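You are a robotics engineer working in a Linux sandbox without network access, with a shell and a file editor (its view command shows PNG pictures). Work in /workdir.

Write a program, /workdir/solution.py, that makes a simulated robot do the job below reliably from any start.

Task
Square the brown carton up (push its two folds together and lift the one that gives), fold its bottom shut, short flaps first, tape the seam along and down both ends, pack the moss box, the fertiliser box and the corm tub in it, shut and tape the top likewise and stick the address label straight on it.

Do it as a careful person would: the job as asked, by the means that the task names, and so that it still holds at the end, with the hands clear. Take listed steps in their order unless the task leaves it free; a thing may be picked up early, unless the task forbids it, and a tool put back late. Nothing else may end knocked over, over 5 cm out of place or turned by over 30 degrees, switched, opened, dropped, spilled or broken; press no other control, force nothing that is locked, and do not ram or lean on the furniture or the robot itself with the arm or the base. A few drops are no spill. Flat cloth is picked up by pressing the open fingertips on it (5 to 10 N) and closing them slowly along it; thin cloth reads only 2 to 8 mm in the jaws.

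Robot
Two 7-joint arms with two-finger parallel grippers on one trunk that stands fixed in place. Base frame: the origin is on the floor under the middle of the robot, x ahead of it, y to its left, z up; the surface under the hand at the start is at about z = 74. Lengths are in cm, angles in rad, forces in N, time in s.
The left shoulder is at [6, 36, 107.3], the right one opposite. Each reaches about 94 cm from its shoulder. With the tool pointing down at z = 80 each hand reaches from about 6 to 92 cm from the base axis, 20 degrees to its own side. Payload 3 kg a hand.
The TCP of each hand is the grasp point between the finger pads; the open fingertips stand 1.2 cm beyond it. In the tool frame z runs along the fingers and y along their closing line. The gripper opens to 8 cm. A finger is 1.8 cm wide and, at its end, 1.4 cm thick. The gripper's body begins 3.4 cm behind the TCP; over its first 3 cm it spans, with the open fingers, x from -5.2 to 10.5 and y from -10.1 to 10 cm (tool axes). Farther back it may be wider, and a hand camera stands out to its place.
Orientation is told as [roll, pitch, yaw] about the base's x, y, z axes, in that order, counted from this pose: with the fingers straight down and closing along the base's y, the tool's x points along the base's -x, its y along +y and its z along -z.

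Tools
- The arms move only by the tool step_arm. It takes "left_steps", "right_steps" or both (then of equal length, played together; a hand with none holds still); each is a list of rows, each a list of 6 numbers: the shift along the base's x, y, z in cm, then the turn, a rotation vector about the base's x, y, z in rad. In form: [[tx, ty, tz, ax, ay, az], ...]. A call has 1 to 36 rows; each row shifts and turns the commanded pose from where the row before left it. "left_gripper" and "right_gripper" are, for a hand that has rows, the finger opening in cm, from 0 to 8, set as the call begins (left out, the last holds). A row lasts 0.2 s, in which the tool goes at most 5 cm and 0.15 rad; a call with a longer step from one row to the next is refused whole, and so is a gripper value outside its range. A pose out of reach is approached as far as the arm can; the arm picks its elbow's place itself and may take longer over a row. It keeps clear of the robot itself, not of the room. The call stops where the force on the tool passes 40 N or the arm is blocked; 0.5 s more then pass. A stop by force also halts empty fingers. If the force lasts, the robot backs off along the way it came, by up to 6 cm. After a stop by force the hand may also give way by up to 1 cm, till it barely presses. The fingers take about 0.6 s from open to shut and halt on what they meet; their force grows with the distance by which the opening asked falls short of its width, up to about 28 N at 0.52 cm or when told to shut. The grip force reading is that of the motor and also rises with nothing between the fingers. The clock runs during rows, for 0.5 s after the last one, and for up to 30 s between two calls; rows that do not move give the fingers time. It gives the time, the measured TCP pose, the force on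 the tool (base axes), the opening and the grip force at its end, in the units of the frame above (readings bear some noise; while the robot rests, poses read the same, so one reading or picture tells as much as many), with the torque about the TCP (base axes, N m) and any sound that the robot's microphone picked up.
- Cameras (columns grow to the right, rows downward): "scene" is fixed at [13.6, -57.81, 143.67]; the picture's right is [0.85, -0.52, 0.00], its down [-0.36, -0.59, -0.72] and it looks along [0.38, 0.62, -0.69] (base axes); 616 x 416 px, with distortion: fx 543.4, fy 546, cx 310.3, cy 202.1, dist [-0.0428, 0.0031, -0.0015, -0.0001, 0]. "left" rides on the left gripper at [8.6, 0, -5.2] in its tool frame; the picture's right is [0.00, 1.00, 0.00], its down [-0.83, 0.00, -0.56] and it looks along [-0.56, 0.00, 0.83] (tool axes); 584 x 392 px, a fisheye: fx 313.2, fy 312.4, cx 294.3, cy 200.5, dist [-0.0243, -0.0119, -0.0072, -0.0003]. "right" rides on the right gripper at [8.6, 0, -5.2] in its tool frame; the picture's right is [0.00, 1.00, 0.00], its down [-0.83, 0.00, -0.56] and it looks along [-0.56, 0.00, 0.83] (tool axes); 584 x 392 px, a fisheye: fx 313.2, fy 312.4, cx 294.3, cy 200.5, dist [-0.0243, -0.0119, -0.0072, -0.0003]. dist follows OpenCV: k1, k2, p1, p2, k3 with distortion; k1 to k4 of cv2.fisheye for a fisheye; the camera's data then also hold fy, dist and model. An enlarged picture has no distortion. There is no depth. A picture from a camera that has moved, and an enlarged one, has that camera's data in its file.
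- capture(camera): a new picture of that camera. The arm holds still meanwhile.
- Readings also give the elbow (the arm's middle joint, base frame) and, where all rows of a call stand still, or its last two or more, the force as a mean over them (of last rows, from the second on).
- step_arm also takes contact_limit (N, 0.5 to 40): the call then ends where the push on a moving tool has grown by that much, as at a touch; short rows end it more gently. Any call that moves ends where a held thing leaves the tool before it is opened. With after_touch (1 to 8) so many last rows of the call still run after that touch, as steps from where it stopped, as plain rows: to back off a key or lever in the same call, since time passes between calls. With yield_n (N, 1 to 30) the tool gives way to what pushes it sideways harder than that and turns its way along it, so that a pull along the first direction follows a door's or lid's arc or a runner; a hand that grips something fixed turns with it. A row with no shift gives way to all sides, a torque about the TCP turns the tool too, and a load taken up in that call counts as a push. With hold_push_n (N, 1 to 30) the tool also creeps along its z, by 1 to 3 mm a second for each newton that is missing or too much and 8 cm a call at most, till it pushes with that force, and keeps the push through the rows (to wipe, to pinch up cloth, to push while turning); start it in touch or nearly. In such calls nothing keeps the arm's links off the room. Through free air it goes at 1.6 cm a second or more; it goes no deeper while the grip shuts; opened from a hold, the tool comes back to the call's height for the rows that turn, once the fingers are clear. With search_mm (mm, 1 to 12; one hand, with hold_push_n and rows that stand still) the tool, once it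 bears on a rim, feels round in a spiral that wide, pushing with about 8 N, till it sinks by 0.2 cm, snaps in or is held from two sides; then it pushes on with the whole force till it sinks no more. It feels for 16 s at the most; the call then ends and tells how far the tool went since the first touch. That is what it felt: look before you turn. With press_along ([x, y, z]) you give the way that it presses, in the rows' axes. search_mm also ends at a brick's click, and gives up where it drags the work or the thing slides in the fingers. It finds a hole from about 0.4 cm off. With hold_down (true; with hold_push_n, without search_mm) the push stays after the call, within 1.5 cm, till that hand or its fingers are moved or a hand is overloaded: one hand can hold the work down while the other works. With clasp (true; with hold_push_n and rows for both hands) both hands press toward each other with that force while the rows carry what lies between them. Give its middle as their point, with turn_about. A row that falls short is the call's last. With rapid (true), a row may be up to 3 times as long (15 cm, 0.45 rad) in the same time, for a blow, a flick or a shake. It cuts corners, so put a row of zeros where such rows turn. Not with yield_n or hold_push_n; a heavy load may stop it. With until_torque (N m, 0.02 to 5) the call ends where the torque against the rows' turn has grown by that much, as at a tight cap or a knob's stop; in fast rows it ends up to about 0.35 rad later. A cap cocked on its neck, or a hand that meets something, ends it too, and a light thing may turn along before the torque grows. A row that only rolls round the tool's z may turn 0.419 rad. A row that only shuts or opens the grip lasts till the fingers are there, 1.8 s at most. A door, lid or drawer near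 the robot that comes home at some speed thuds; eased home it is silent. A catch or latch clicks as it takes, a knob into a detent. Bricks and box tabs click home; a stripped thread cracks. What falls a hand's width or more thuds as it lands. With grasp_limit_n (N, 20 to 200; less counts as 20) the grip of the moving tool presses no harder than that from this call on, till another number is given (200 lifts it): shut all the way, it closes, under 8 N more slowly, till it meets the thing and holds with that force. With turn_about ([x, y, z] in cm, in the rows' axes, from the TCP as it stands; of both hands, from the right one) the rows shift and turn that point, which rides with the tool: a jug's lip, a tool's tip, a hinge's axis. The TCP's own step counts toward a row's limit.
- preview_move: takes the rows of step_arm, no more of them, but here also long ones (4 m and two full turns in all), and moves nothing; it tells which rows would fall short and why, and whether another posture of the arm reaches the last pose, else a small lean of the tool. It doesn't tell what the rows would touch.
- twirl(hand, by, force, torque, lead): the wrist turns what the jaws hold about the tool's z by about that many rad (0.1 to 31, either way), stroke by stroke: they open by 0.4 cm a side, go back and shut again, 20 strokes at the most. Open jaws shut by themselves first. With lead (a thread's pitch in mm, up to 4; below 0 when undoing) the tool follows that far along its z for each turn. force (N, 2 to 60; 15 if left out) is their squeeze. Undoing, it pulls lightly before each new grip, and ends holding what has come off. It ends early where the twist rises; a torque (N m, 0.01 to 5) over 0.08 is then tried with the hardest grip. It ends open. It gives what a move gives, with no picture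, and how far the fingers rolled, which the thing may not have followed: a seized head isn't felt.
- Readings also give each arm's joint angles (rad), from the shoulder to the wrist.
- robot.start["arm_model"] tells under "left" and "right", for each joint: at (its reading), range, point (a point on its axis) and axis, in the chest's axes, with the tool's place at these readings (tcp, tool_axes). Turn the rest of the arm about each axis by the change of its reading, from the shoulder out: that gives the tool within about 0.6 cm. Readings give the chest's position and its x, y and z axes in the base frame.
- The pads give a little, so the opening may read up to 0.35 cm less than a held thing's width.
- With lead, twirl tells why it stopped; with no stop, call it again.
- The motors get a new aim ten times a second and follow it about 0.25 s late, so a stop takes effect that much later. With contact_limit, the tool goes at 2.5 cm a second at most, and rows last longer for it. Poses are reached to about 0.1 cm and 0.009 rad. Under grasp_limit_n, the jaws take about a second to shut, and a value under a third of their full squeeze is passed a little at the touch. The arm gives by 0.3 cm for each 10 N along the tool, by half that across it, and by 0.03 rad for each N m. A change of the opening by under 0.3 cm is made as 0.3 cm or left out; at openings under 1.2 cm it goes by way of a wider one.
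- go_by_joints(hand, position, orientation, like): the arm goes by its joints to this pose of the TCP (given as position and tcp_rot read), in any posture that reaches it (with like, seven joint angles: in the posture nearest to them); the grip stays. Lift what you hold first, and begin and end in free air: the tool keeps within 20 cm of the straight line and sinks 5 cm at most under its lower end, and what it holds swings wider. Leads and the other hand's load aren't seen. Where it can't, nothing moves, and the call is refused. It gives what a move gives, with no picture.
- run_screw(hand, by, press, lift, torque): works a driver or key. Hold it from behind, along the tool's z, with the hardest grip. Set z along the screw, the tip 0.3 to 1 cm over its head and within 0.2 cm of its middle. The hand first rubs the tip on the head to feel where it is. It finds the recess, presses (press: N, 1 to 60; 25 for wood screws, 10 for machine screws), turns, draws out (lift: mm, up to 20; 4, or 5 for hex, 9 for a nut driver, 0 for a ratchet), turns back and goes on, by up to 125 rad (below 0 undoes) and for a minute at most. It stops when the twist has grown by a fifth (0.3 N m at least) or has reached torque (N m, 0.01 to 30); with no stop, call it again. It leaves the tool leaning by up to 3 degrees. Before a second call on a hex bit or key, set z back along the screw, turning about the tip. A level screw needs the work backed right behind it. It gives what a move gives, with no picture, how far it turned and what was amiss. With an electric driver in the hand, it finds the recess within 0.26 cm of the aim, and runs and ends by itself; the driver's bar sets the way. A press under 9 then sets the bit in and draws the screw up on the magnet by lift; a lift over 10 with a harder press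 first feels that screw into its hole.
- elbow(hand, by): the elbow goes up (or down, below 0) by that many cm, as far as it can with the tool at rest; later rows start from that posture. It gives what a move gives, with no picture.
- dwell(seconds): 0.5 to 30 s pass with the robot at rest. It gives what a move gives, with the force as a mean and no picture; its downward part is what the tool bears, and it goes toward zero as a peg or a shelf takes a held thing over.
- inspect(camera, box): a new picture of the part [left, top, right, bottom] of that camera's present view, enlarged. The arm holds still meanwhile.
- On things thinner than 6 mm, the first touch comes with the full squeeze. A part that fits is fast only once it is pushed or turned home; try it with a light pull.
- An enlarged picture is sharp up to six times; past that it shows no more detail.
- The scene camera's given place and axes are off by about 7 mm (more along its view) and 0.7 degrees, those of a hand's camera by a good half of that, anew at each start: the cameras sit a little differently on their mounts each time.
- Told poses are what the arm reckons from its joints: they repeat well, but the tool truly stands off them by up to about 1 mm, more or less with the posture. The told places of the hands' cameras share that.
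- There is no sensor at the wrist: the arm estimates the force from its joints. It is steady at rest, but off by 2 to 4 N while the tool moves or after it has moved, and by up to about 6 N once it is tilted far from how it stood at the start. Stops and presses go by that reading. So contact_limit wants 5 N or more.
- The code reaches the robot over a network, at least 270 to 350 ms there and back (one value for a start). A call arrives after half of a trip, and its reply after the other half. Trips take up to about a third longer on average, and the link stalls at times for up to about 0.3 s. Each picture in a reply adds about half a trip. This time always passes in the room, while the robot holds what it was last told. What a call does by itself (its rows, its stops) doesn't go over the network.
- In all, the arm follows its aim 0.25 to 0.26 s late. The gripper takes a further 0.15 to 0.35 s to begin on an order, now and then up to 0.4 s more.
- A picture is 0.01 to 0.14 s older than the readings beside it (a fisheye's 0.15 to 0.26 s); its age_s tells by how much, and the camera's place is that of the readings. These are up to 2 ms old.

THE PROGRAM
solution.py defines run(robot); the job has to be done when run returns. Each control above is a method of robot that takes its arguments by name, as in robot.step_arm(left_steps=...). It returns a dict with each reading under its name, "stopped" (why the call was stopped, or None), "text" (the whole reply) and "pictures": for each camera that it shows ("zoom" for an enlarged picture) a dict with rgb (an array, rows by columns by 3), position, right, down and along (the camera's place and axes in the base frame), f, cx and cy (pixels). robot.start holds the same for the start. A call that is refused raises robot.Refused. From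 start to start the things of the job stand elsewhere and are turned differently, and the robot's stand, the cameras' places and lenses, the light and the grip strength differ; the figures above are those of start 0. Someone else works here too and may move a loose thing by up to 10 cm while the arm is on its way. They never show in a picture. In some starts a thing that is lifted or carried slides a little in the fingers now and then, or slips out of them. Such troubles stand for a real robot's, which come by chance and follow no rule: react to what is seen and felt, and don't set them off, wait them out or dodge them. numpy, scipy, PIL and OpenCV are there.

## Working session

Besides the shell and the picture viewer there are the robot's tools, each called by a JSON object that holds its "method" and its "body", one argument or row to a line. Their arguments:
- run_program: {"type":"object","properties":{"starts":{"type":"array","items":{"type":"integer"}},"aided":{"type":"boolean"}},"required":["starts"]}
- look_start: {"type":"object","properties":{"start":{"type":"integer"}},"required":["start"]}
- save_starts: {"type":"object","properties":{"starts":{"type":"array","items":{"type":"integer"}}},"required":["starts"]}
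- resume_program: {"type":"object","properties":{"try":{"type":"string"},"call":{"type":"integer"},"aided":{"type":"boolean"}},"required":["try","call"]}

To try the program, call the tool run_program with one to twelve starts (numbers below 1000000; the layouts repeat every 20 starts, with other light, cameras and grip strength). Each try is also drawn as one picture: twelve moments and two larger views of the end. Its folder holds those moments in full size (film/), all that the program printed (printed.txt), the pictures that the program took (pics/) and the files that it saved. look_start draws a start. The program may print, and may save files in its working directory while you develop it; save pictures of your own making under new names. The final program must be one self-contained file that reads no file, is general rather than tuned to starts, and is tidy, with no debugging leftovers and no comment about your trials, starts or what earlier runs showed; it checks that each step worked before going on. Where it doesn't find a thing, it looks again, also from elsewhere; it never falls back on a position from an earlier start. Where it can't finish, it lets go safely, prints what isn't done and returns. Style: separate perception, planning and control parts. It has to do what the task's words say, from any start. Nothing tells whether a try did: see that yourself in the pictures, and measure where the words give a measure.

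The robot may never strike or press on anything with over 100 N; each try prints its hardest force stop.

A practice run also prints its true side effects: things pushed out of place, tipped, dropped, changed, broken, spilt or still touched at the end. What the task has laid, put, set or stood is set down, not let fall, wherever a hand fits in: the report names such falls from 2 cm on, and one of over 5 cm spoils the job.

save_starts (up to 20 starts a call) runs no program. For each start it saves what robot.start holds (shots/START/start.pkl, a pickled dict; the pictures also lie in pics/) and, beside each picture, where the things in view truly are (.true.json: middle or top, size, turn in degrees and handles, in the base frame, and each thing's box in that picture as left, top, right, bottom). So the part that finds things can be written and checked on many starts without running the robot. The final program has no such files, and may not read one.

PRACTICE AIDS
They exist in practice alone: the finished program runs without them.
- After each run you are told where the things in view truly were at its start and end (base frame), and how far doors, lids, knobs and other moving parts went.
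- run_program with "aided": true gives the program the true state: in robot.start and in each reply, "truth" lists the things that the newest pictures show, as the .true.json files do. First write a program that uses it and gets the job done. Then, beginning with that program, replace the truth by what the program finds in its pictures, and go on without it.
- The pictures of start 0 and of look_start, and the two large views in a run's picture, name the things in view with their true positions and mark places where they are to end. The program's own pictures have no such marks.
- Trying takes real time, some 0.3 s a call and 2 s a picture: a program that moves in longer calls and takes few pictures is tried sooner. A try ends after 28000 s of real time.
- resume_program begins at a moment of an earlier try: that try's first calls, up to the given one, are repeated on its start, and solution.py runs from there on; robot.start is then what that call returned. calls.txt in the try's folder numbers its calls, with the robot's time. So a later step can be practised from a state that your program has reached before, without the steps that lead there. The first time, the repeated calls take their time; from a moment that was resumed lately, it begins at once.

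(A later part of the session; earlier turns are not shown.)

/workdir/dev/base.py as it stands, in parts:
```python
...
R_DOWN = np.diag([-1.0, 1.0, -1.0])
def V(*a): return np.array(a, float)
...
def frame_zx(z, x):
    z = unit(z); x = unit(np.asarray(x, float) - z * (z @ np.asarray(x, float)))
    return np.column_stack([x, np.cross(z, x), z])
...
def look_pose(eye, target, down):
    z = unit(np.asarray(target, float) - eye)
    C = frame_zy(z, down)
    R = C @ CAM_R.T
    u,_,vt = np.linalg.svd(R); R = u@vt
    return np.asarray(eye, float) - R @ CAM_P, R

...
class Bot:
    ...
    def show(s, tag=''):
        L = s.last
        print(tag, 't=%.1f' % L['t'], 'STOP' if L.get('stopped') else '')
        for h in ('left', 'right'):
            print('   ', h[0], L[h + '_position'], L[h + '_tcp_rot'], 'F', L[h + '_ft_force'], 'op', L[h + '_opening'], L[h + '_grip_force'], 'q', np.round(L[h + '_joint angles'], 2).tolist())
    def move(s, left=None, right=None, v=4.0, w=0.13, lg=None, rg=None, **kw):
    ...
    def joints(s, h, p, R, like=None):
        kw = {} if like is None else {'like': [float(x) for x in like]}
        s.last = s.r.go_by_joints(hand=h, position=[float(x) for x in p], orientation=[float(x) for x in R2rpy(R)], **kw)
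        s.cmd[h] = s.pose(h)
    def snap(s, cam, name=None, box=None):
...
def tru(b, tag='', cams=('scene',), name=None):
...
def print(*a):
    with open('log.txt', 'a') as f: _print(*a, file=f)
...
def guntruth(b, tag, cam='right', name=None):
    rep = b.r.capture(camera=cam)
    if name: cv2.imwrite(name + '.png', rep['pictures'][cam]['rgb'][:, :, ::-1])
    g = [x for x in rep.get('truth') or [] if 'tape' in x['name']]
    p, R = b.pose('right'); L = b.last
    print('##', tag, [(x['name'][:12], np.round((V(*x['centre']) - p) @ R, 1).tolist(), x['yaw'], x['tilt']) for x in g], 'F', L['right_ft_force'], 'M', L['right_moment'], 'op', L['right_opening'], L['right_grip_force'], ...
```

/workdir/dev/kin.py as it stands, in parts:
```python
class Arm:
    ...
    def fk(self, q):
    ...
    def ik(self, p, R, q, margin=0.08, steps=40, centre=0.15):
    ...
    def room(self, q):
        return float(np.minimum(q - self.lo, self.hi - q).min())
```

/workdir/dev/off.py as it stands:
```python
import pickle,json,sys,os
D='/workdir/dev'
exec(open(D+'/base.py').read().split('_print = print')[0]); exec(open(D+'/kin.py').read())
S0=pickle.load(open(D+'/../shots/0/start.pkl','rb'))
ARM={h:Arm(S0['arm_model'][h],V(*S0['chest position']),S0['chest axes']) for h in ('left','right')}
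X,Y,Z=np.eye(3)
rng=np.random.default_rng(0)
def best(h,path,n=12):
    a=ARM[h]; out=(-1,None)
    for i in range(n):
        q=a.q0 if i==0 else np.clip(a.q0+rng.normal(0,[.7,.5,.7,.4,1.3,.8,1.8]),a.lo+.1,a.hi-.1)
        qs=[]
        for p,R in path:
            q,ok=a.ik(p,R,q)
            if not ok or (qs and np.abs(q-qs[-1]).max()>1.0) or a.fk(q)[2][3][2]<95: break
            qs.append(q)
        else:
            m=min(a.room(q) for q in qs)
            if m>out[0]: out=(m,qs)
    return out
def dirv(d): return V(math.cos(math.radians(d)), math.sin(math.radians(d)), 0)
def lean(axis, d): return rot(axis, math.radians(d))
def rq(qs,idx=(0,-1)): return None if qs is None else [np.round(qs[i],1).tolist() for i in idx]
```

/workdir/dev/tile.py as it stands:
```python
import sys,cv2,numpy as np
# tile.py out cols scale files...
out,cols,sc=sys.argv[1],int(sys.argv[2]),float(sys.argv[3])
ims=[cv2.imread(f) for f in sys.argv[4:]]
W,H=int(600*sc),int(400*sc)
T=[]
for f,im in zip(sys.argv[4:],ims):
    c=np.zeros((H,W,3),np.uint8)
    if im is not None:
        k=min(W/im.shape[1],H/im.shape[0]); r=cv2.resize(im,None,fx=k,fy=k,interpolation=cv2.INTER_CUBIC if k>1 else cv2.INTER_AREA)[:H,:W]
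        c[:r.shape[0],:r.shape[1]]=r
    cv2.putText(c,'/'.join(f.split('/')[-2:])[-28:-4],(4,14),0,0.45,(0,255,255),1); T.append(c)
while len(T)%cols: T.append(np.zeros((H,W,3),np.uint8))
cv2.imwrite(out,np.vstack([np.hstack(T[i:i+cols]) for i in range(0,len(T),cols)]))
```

```bash
cd /workdir
cat >> dev/off.py <<'E'
def skeleton(h,q):
    p,R,pts,ax=ARM[h].fk(q)
    # shoulder, elbow, wrist centre, joint 7 top, hand
    S=ARM[h].S
    return p,R,pts,ax
def closest(p1,a1,p2,a2):
    n=np.cross(a1,a2); return p1+a1*(np.cross(p2-p1,a2)@n)/(n@n)
def spheres(h,q):
    p,R,pts,ax=ARM[h].fk(q)
    S=closest(pts[0],ax[0],pts[1],ax[1]); E=closest(pts[3],ax[3],pts[2],np.cross(ax[3],ax[2])); W=closest(pts[4],ax[4],pts[5],ax[5])
    E=pts[3]+ax[3]*((S-pts[3])@ax[3])
    z=R[:,2]; top=p-z*((p-W)@z+7)
    out=[(S+(E-S)*k,7) for k in np.linspace(0,1,6)]+[(E+(W-E)*k,6.5) for k in np.linspace(0,1,7)]
    out+=[(top+(p-12*z-top)*k,5) for k in np.linspace(0,1,4)]
    out+=[(p-7*z+R[:,1]*y,3.5) for y in (-7,-3,3,7)]+[(p+R@V(9,0,-6),2)]
    return np.array([o[0] for o in out]),np.array([o[1] for o in out])
def gap(ql,qr):
    a,ra=spheres('left',ql); c,rc=spheres('right',qr)
    d=np.linalg.norm(a[:,None]-c[None],axis=2)-ra[:,None]-rc[None]
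    i=np.unravel_index(d.argmin(),d.shape); return d.min(),i
def side(i, p, tau, edge=0.85):
    t=math.radians(tau); R=frame_zx(math.sin(t)*i-math.cos(t)*Z, math.cos(t)*i+math.sin(t)*Z)
    return p-R@V(edge,0,1.2),R
def gp(roller,d,al,be=42,side=-1,gu=-5):
    be=math.radians(be); ut=V(side*math.cos(be),0,math.sin(be)); vt=V(0,-side,0); Gt=np.column_stack([ut,vt,np.cross(ut,vt)])
    l=math.radians(al); u=-(math.cos(l)*Z+math.sin(l)*d); v=-(math.cos(l)*d-math.sin(l)*Z); w=np.cross(u,v)
    return roller-(14.15-gu)*u+3.25*v, np.column_stack([u,v,w])@Gt.T
def sols(h,P,n=40,mg=0.2):
    a=ARM[h]; out=[]
    for i in range(n):
        q=np.clip(a.q0+rng.normal(0,[.8,.6,.9,.4,1.3,.8,1.8]),a.lo+.1,a.hi-.1)
        q,ok=a.ik(*P,q,centre=0.05)
        if ok and a.room(q)>mg and spheres(h,q)[0][5][2]>100: out.append(q)
    return out
E
cat > /tmp/scan.py <<'E'
exec(open('/workdir/dev/off.py').read())
print('blocked',gap([2.11,0.71,-0.92,1.83,2.44,-0.49,1.74],[0.07,0.78,0.04,1.14,0.35,2.12,0.43]))
m=V(50,-19,0)
for top in (90,84):
  for az,s,al in ((270,-9,5),(90,9,50),(90,-9,5),(240,-9,5),(120,9,50)):
    d=dirv(az); G=gp(m+s*d+(top+1)*Z,d,al); QR=sols('right',G)
    print('top',top,'az',az,'s',s,len(QR), np.round(max(QR,key=ARM['right'].room),1) if QR else '')
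    if not QR: continue
    for laz,tau in ((-45,45),(-20,45),(0,45),(-90,45),(-60,20),(-120,30),(180,0)):
        L=side(dirv(laz),m-np.sign(s)*7*d+top*Z,tau); QL=sols('left',L,25)
        if not QL: continue
        g=[(gap(a,c)[0],i,j) for i,a in enumerate(QL) for j,c in enumerate(QR[:10])]
        gm=max(g); print('    left',laz,tau,'best %.1f med %.1f'%(gm[0],np.median([x[0] for x in g])),np.round(QL[gm[1]],1),np.round(QR[gm[2]],1))
  break
E
time python3 /tmp/scan.py
```

```text
blocked (np.float64(3.079896633840825), (np.int64(12), np.int64(2)))
top 90 az 270 s -9 29 [-0.3  0.5  0.9  1.5  0.1  1.9  0.6]
    left -45 45 best 10.5 med 7.1 [ 1.3  0.7 -0.2  1.8  0.6 -0.2 -3.4] [ 0.9  0.5 -0.7  1.5  0.6  2.1  0.2]
    left -20 45 best 12.2 med 8.6 [-1.1 -1.5  1.8  1.7  1.5  0.5 -3.1] [ 2.6 -0.9 -1.8  1.5 -0.2  1.9  0.9]
    left 0 45 best 6.9 med 6.8 [ 0.6  0.8  0.7  1.6 -1.5  1.1 -1.2] [0.3 0.4 0.2 1.5 0.3 2.  0.4]
    left -90 45 best -0.9 med -0.9 [0.4 0.8 0.6 1.8 0.8 0.2 1.6] [ 2.6 -0.9 -1.8  1.5 -0.2  1.9  0.9]
    left -60 20 best 1.8 med 1.8 [ 0.5  0.7  0.5  1.6 -0.5  0.5 -3. ] [ 0.9  0.5 -0.7  1.5  0.6  2.1  0.2]
    left -120 30 best -5.9 med -5.9 [-1.6 -1.2  1.9  1.4  1.6  1.4  1.3] [ 0.9  0.4 -0.6  1.5  0.5  2.1  0.2]
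    left 180 0 best 2.6 med -0.1 [-1.7 -1.1  2.2  1.1  0.8  1.3  0.6] [ 0.9  0.5 -0.7  1.5  0.6  2.1  0.2]
top 90 az 90 s 9 13 [ 0.   0.4  1.1  2.  -1.4  1.6 -1.9]
    left -45 45 best -1.8 med -7.4 [ 1.3  0.7 -0.2  1.8  0.6 -0.2 -3.4] [ 0.   0.4  1.1  2.  -1.4  1.6 -1.9]
    left -20 45 best 10.1 med -7.4 [-1.1 -1.3  1.9  1.7  1.3  0.4 -3. ] [ 0.8  0.2  0.2  2.  -1.2  1.4 -1.9]
    left 0 45 best 5.5 med -8.2 [-1.3 -1.1  2.1  1.6  0.2  0.5 -2. ] [ 0.   0.4  1.1  2.  -1.4  1.6 -1.9]
    left -90 45 best 1.0 med -7.5 [-1.3 -1.5  1.7  1.7  2.3  1.4  1.6] [ 0.   0.4  1.1  2.  -1.4  1.6 -1.9]
    left -60 20 best -5.4 med -8.7 [ 0.6  0.7  0.4  1.6 -0.4  0.5 -3. ] [-0.9 -1.3  1.6  2.1  0.3  0.8 -2.9]
    left -120 30 best -0.8 med -7.8 [-1.5 -1.3  1.8  1.4  1.8  1.6  1.3] [ 0.1  0.3  1.   2.  -1.4  1.5 -1.9]
    left 180 0 best 1.6 med -9.3 [-1.6 -1.5  1.6  1.1  1.5  1.6  0.5] [ 0.1  0.3  1.   2.  -1.4  1.5 -1.9]
top 90 az 90 s -9 13 [ 0.9 -0.8 -0.8  2.7 -1.5  0.6 -1.9]
    left -45 45 best 12.1 med 12.1 [ 0.5  0.5  0.3  1.9 -2.4  0.1 -0.8] [-0.6 -0.5  0.6  2.4 -2.6 -0.3 -0.5]
    left -20 45 best 12.1 med 12.0 [-1.3 -0.7  2.2  2.3 -0.1 -0.2 -2.2] [-0.6 -0.5  0.6  2.4 -2.6 -0.3 -0.5]
    left 0 45 best 9.4 med 9.3 [-1.2 -0.8  2.1  2.2 -0.4  0.2 -1.6] [-0.6 -0.5  0.6  2.4 -2.6 -0.3 -0.5]
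    left -90 45 best 11.9 med 11.9 [-0.5  1.2  1.2  2.1 -1.2  0.3 -3.4] [-0.6 -0.5  0.6  2.4 -2.6 -0.3 -0.5]
    left -60 20 best 9.5 med 9.5 [ 0.3  0.4  0.5  2.1 -0.4  0.3 -3.1] [-0.6 -0.5  0.6  2.4 -2.6 -0.3 -0.5]
    left -120 30 best 10.7 med 10.7 [ 0.7  0.5 -0.   1.9  0.7  0.8  1.2] [-0.6 -0.5  0.6  2.4 -2.6 -0.3 -0.5]
    left 180 0 best 3.4 med 3.4 [ 0.5  0.5  0.4  1.8 -0.2  0.9  1. ] [-0.6 -0.5  0.6  2.4 -2.6 -0.3 -0.5]
top 90 az 240 s -9 33 [0.1 0.3 0.1 1.6 0.6 1.8 0.7]
    left -45 45 best 12.2 med 10.5 [ 1.3  0.7 -0.2  1.5  2.2 -0.2  1.3] [ 2.4 -1.  -1.6  1.6 -0.2  1.6  1.3]
    left -20 45 best 12.0 med 11.2 [ 0.7  0.6  0.4  1.8 -1.6  0.6 -1.2] [ 2.4 -1.  -1.6  1.6 -0.2  1.6  1.3]
    left 0 45 best 7.1 med 5.7 [ 1.6  0.8 -0.6  1.7 -0.6  0.5 -1.4] [ 2.4 -1.  -1.6  1.6 -0.2  1.6  1.3]
    left -90 45 best 7.4 med 7.4 [-0.1  1.1  1.1  1.8 -1.1  0.2 -3.3] [ 1.1  0.6 -1.2  1.6  1.   2.1  0.5]
    left -60 20 best 5.8 med 5.8 [ 0.6  0.6  0.4  1.8 -0.4  0.4 -3. ] [ 2.4 -1.2 -1.5  1.6 -0.3  1.7  1.4]
    left -120 30 best -3.2 med -3.2 [ 1.2  0.7 -0.5  1.6  1.   1.   1.3] [ 2.4 -1.2 -1.5  1.6 -0.3  1.7  1.4]
    left 180 0 best 0.9 med 0.2 [-1.5 -1.1  2.1  1.3  1.   1.3  0.6] [-2.  -0.6  2.   1.5  1.   2.1  0.4]
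top 90 az 120 s 9 16 [ 1.1 -0.2 -0.   2.6 -1.5  1.  -1.9]
    left -45 45 best -0.7 med -5.7 [-0.   1.2  1.2  1.7 -2.1  0.7 -1.9] [ 0.  -0.5  1.   2.6 -1.3  0.6 -2. ]
    left -20 45 best -5.5 med -6.0 [ 0.4  0.9  0.8  1.6 -1.7  0.8 -1.4] [-0.  -0.5  1.   2.6 -1.3  0.6 -2. ]
    left 0 45 best 0.6 med -7.0 [-1.2 -1.4  1.9  1.6  0.9  0.6 -2.4] [-0.  -0.5  1.   2.6 -1.3  0.6 -2. ]
    left -90 45 best 5.7 med -5.5 [-0.1  1.4  1.3  1.6 -1.3  0.5 -3.4] [ 0.  -0.5  1.   2.6 -1.3  0.6 -2. ]
    left -60 20 best -3.8 med -3.9 [ 0.2  1.   1.   1.5 -1.   0.8 -2.8] [-0.  -0.5  1.   2.6 -1.3  0.6 -2. ]
    left -120 30 best -3.0 med -3.3 [0.7 0.8 0.2 1.3 0.5 0.9 1.5] [-0.3 -0.8  1.2  2.6 -0.8  0.3 -2.3]
    left 180 0 best -4.7 med -8.4 [ 0.5  1.1  0.7  1.  -0.6  1.3  1.1] [-0.3 -0.8  1.2  2.6 -0.8  0.3 -2.3]
real	0m7.263s
user	0m7.180s
sys	0m0.113s
```

```bash
cd /workdir; cat >> dev/p1.py <<'E'
GU=-5.0
def take_gun(b):
    b.joints('right',V(50,-42,104),R_DOWN,like=[0,0,0,2.2,0,1,0])
    G = tru(b,'gun',cams=('right',))['green tape gun']
    g = V(*G['centre']); u = dirv(G['yaw']); v = np.cross(Z,u)
    P = g + GU*u - 1.8*v; R = frame_zx(-Z, -u)
    b.move(right=(P+8*Z,R), rg=6)
    b.move(right=(P+1*Z,R), v=2); b.move(right=(P,R), v=0.4)
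    b.move(right=(P,R), rg=0); b.last=b.r.dwell(seconds=1)
    b.move(right=(P+18*Z,R), v=1); b.move(right=(P+32*Z,R), v=2); b.last=b.r.dwell(seconds=1); guntruth(b,'lift', name='g2')
    guntruth(b,'lift','scene')
E
cat > dev/r2.py <<'E'
def run(robot):
    try: main(Bot(robot), robot)
    except Abort: pass
def main(b, robot):
    p,R=b.cmd['left']; b.move(left=(p+V(-2,10,6),R))
    take_gun(b)
    p,R=b.cmd['right']
    b.joints('left',*look_pose(V(50,-12,100),p+V(6,0,-8),-Z)); b.show()
    guntruth(b,'look','left',name='gl'); b.snap('left','glz',[200,110,380,290])
E
./mk dev/base.py dev/p1.py dev/r2.py; tail -1 runs/020_start16/calls.txt
```

```text
78 165.9 s capture
```

{"method": "resume_program", "body": {
  "try": "020_start16",
  "call": 78,
  "aided": true
}}

```text
start 16: the program crashed; ended at 193 s after 14 calls; force stops 0; side effects: cp gun is still touched; picture: runs/021_start16/film.png
truly, at the start (base frame, cm): brown carton middle [46.3, -8.7, 74.2], turned -107.0 degrees; moss box middle [50.7, 20.8, 76.0], turned -178.0 degrees; brown carton inside top [42.5, -7.5, 80.8], turned -107.0 degrees; fertiliser box middle [50.4, 8.2, 75.5], turned 41.0 degrees; corm tub middle [40.1, 19.6, 76.6], turned 119.0 degrees; address label middle [63.3, 18.0, 81.5], turned -85.0 degrees; brown carton back top flap middle [50.1, -23.4, 75.0], turned to 0.0 degrees (shut 90.0, open 0.0); brown carton right top flap middle [48.7, -26.6, 74.4], turned to -0.0 degrees (shut 90.0, open 0.0); brown carton back wall middle [42.6, -21.1, 75.0], turned to 178.0 degrees (shut 90.0, open 0.0); label feeder middle [67.2, 18.3, 77.7], turned -85.0 degrees; brown carton front top flap middle [53.9, -11.0, 74.2], turned to 0.0 degrees (shut 90.0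, open 0.0); brown carton right wall middle [41.5, -24.5, 74.4], turned to 2.0 degrees (shut 90.0, open 0.0); brown carton left top flap middle [54.5, -7.5, 74.8], turned to 0.0 degrees (shut 90.0, open 0.0); green tape gun middle [51.8, -42.9, 76.9], turned 2.0 degrees; brown carton left wall middle [47.3, -5.3, 74.8], turned to 2.0 degrees (shut 90.0, open 0.0); brown carton back bottom flap middle [35.0, -18.8, 75.0], turned to 0.0 degrees (shut 90.0, open 0.0)
truly, at the end (base frame, cm): brown carton middle [45.1, -19.6, 85.1], turned -84.0 degrees; moss box middle [50.7, 20.8, 76.0], turned -178.0 degrees; brown carton inside top [51.7, -18.9, 89.1], turned -84.0 degrees; fertiliser box middle [56.1, 6.1, 75.5], turned 39.0 degrees; corm tub middle [40.1, 19.6, 76.6], turned 119.0 degrees; address label middle [63.3, 18.0, 81.5], turned -85.0 degrees; green tape gun middle [51.5, -43.0, 107.0], turned 2.0 degrees; brown carton front bottom flap middle [47.5, -19.3, 91.9], turned to 47.8 degrees (shut 90.0, open 0.0); brown carton left bottom flap middle [51.0, -12.1, 89.5], turned to 87.0 degrees (shut 90.0, open 0.0); brown carton left wall middle [50.7, -8.8, 85.1], turned to 89.0 degrees (shut 90.0, open 0.0); brown carton back bottom flap middle [55.8, -18.6, 91.8], turned to 50.8 degrees (shut 90.0, open 0.0); brown carton right bottom flap middle [52.5, -25.8, 89.5], turned to 87.3 degrees (shut 90.0, open 0.0); brown carton right wall middle [52.8, -29.1, 85.1], turned to 89.0 degrees (shut 90.0, open 0.0); brown carton back wall middle [58.4, -18.4, 85.1], turned to 91.0 degrees (shut 90.0, open 0.0); brown carton left top flap middle [50.7, -8.8, 77.7], turned to 0.0 degrees (shut 90.0, open 0.0); brown carton front top flap middle [45.1, -19.6, 77.3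], turned to -0.1 degrees (shut 90.0, open 0.0)
truly, parts that move: brown carton back top flap turns from 90 (shut) to 0 (open) degrees: 0 at the start, -0.4 to 3.2 on the way, 1.8 at the end; brown carton right top flap turns from 90 (shut) to 0 (open) degrees: -0 at the start, -0 to -0 on the way, -0 at the end; brown carton back wall turns from 90 (shut) to 0 (open) degrees: 178 at the start, 90.1 to 178 on the way, 91 at the end; brown carton front top flap turns from 90 (shut) to 0 (open) degrees: 0 at the start, -0.1 to 3.4 on the way, -0.1 at the end; brown carton right wall turns from 90 (shut) to 0 (open) degrees: 2 at the start, 2 to 89.9 on the way, 89 at the end; brown carton left top flap turns from 90 (shut) to 0 (open) degrees: 0 at the start, 0 to 0 on the way, 0 at the end; brown carton left wall turns from 90 (shut) to 0 (open) degrees: 2 at the start, 2 to 89.9 on the way, 89 at the end; brown carton back bottom flap turns from 90 (shut) to 0 (open) degrees: 0 at the start, 0 to 87.6 on the way, 50.8 at the end
Traceback (most recent call last):
  File "solution.py", line 259, in run
    try: main(Bot(robot), robot)
         ~~~~^^^^^^^^^^^^^^^^^^^
  File "solution.py", line 265, in main
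    b.joints('left',*look_pose(V(50,-12,100),p+V(6,0,-8),-Z)); b.show()
    ~~~~~~~~^^^^^^^^^^^^^^^^^^^^^^^^^^^^^^^^^^^^^^^^^^^^^^^^^
  File "solution.py", line 79, in joints
    s.last = s.r.go_by_joints(hand=h, position=[float(x) for x in p], orientation=[float(x) for x in R2rpy(R)], **kw)
             ~~~~~~~~~~~~~~~~^^^^^^^^^^^^^^^^^^^^^^^^^^^^^^^^^^^^^^^^^^^^^^^^^^^^^^^^^^^^^^^^^^^^^^^^^^^^^^^^^^^^^^^^
Refused: it found no way there; nothing moved
```

```bash
cd /workdir; ./lg 3 0.85 g2 gl glz
```

```text
## gun C[45.1, -19.6, 85.1] y-84.0 t90 BBF=50.8 BW=91 FBF=47.8 LBF=87 LW=89 RBF=87.3 RW=89  FL [-0.4, -2.3, -0.7] FR [2.0, 0.0, 0.0]
## lift [('green tape g', [-4.7, 1.7, 1.8], 2.0, 21)] F [0.6, -0.7, -5.3] M [-0.03, 0.29, -0.11] op 2.21 23.4 []
## lift [('green tape g', [-4.7, 1.7, 1.8], 2.0, 21)] F [0.6, -0.7, -5.3] M [-0.03, 0.29, -0.11] op 2.21 23.4 [][ WARN:0@0.015] global loadsave.cpp:275 findDecoder imread_('gl.png'): can't open/read file: check file path/integrity
[ WARN:0@0.015] global loadsave.cpp:275 findDecoder imread_('glz.png'): can't open/read file: check file path/integrity
```

View /tmp/a.png

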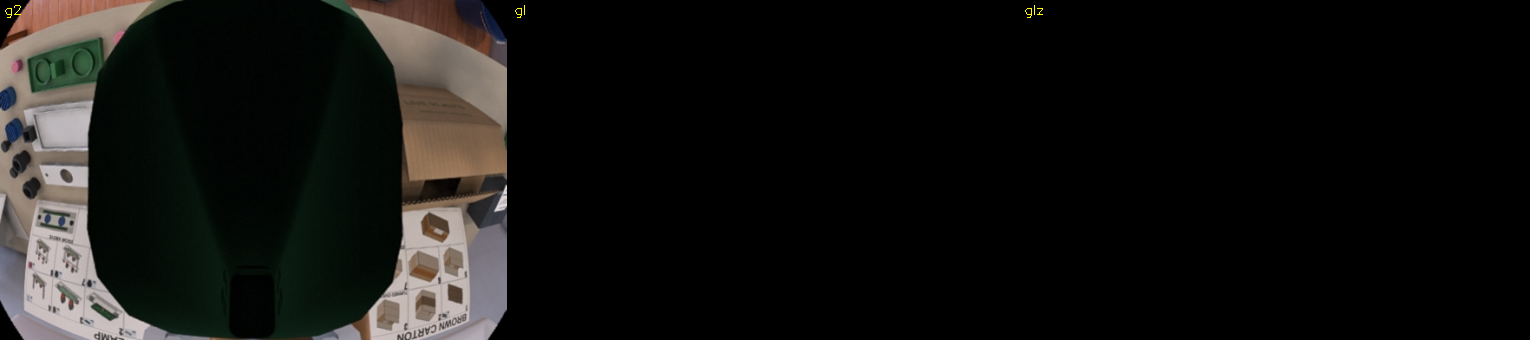

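```bash
cd /workdir; cat dev/e3.py | head -30; grep -h "lift\|shut" runs/00[4-6]*/log.txt runs/00[3-6]*/printed.txt 2>/dev/null | cut -c1-200 | head; python3 dev/tile.py /tmp/a.png 3 0.8 runs/002_start5/gun1.png runs/002_start5/gun2z.png runs/002_start5/gun3z.png
```

```text
def run(robot):
    b = Bot(robot)
    T = truth0(robot)['brown carton']
    c = V(*T['centre']); c[2]=74; yw = math.radians(T['yaw'])
    e = V(math.cos(yw), math.sin(yw), 0); Z = V(0,0,1)
    RL = frame_zx(-Z, -e); RR = frame_zx(-Z, e)
    PL = c - 10*e; PR = c+23*e; H = c+10*e+0.2*Z
    b.move(left=(PL-2*e+12*Z, RL), right=(PR+2*e+12*Z, RR), lg=4, rg=4)
    b.move(left=(PL-2*e+3*Z, RL), right=(PR+2*e+3*Z, RR),v=2)
    b.move(left=(PL-2*e+1.35*Z, RL), right=(PR+2*e+1.35*Z, RR),v=0.3)
    b.move(left=(PL-1.1*e+1.35*Z, RL), v=0.3)
    b.move(right=(PR-0.5*e+1.35*Z, RR), v=0.1, contact_limit=8)
    p0 = b.cmd['right'][0].copy(); print('touch at', (p0-c)@e)
    def arc(t): 
        t=math.radians(t); return 13*(math.cos(t)*e+math.sin(t)*Z)
    def rep(tag):
        tru(b,tag+' %.2f %.2f |%.2f'%((b.pose('right')[0]-p0)@e,(b.pose('right')[0]-p0)[2],(b.pose('left')[0]-PL)@e), name=tag)
    for k in range(1,9):
        b.move(right=(p0-0.12*k*e, RR), v=0.1); rep('p%d'%k)
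        if abs(b.force('right')@e)>22: break
    p1 = b.cmd['right'][0].copy()
    for t in (4,6,9,12,16,20,30,45):
        b.move(right=(p1+arc(t)-arc(2), RR), v=0.5); rep('a%d'%t)
    b.snap('right','r2')
    b.move(right=(b.cmd['right'][0]+8*e+4*Z, RR), v=1)
    tru(b,'rel', name='c')
    robot.dwell(seconds=5); tru(b,'rel5')
```

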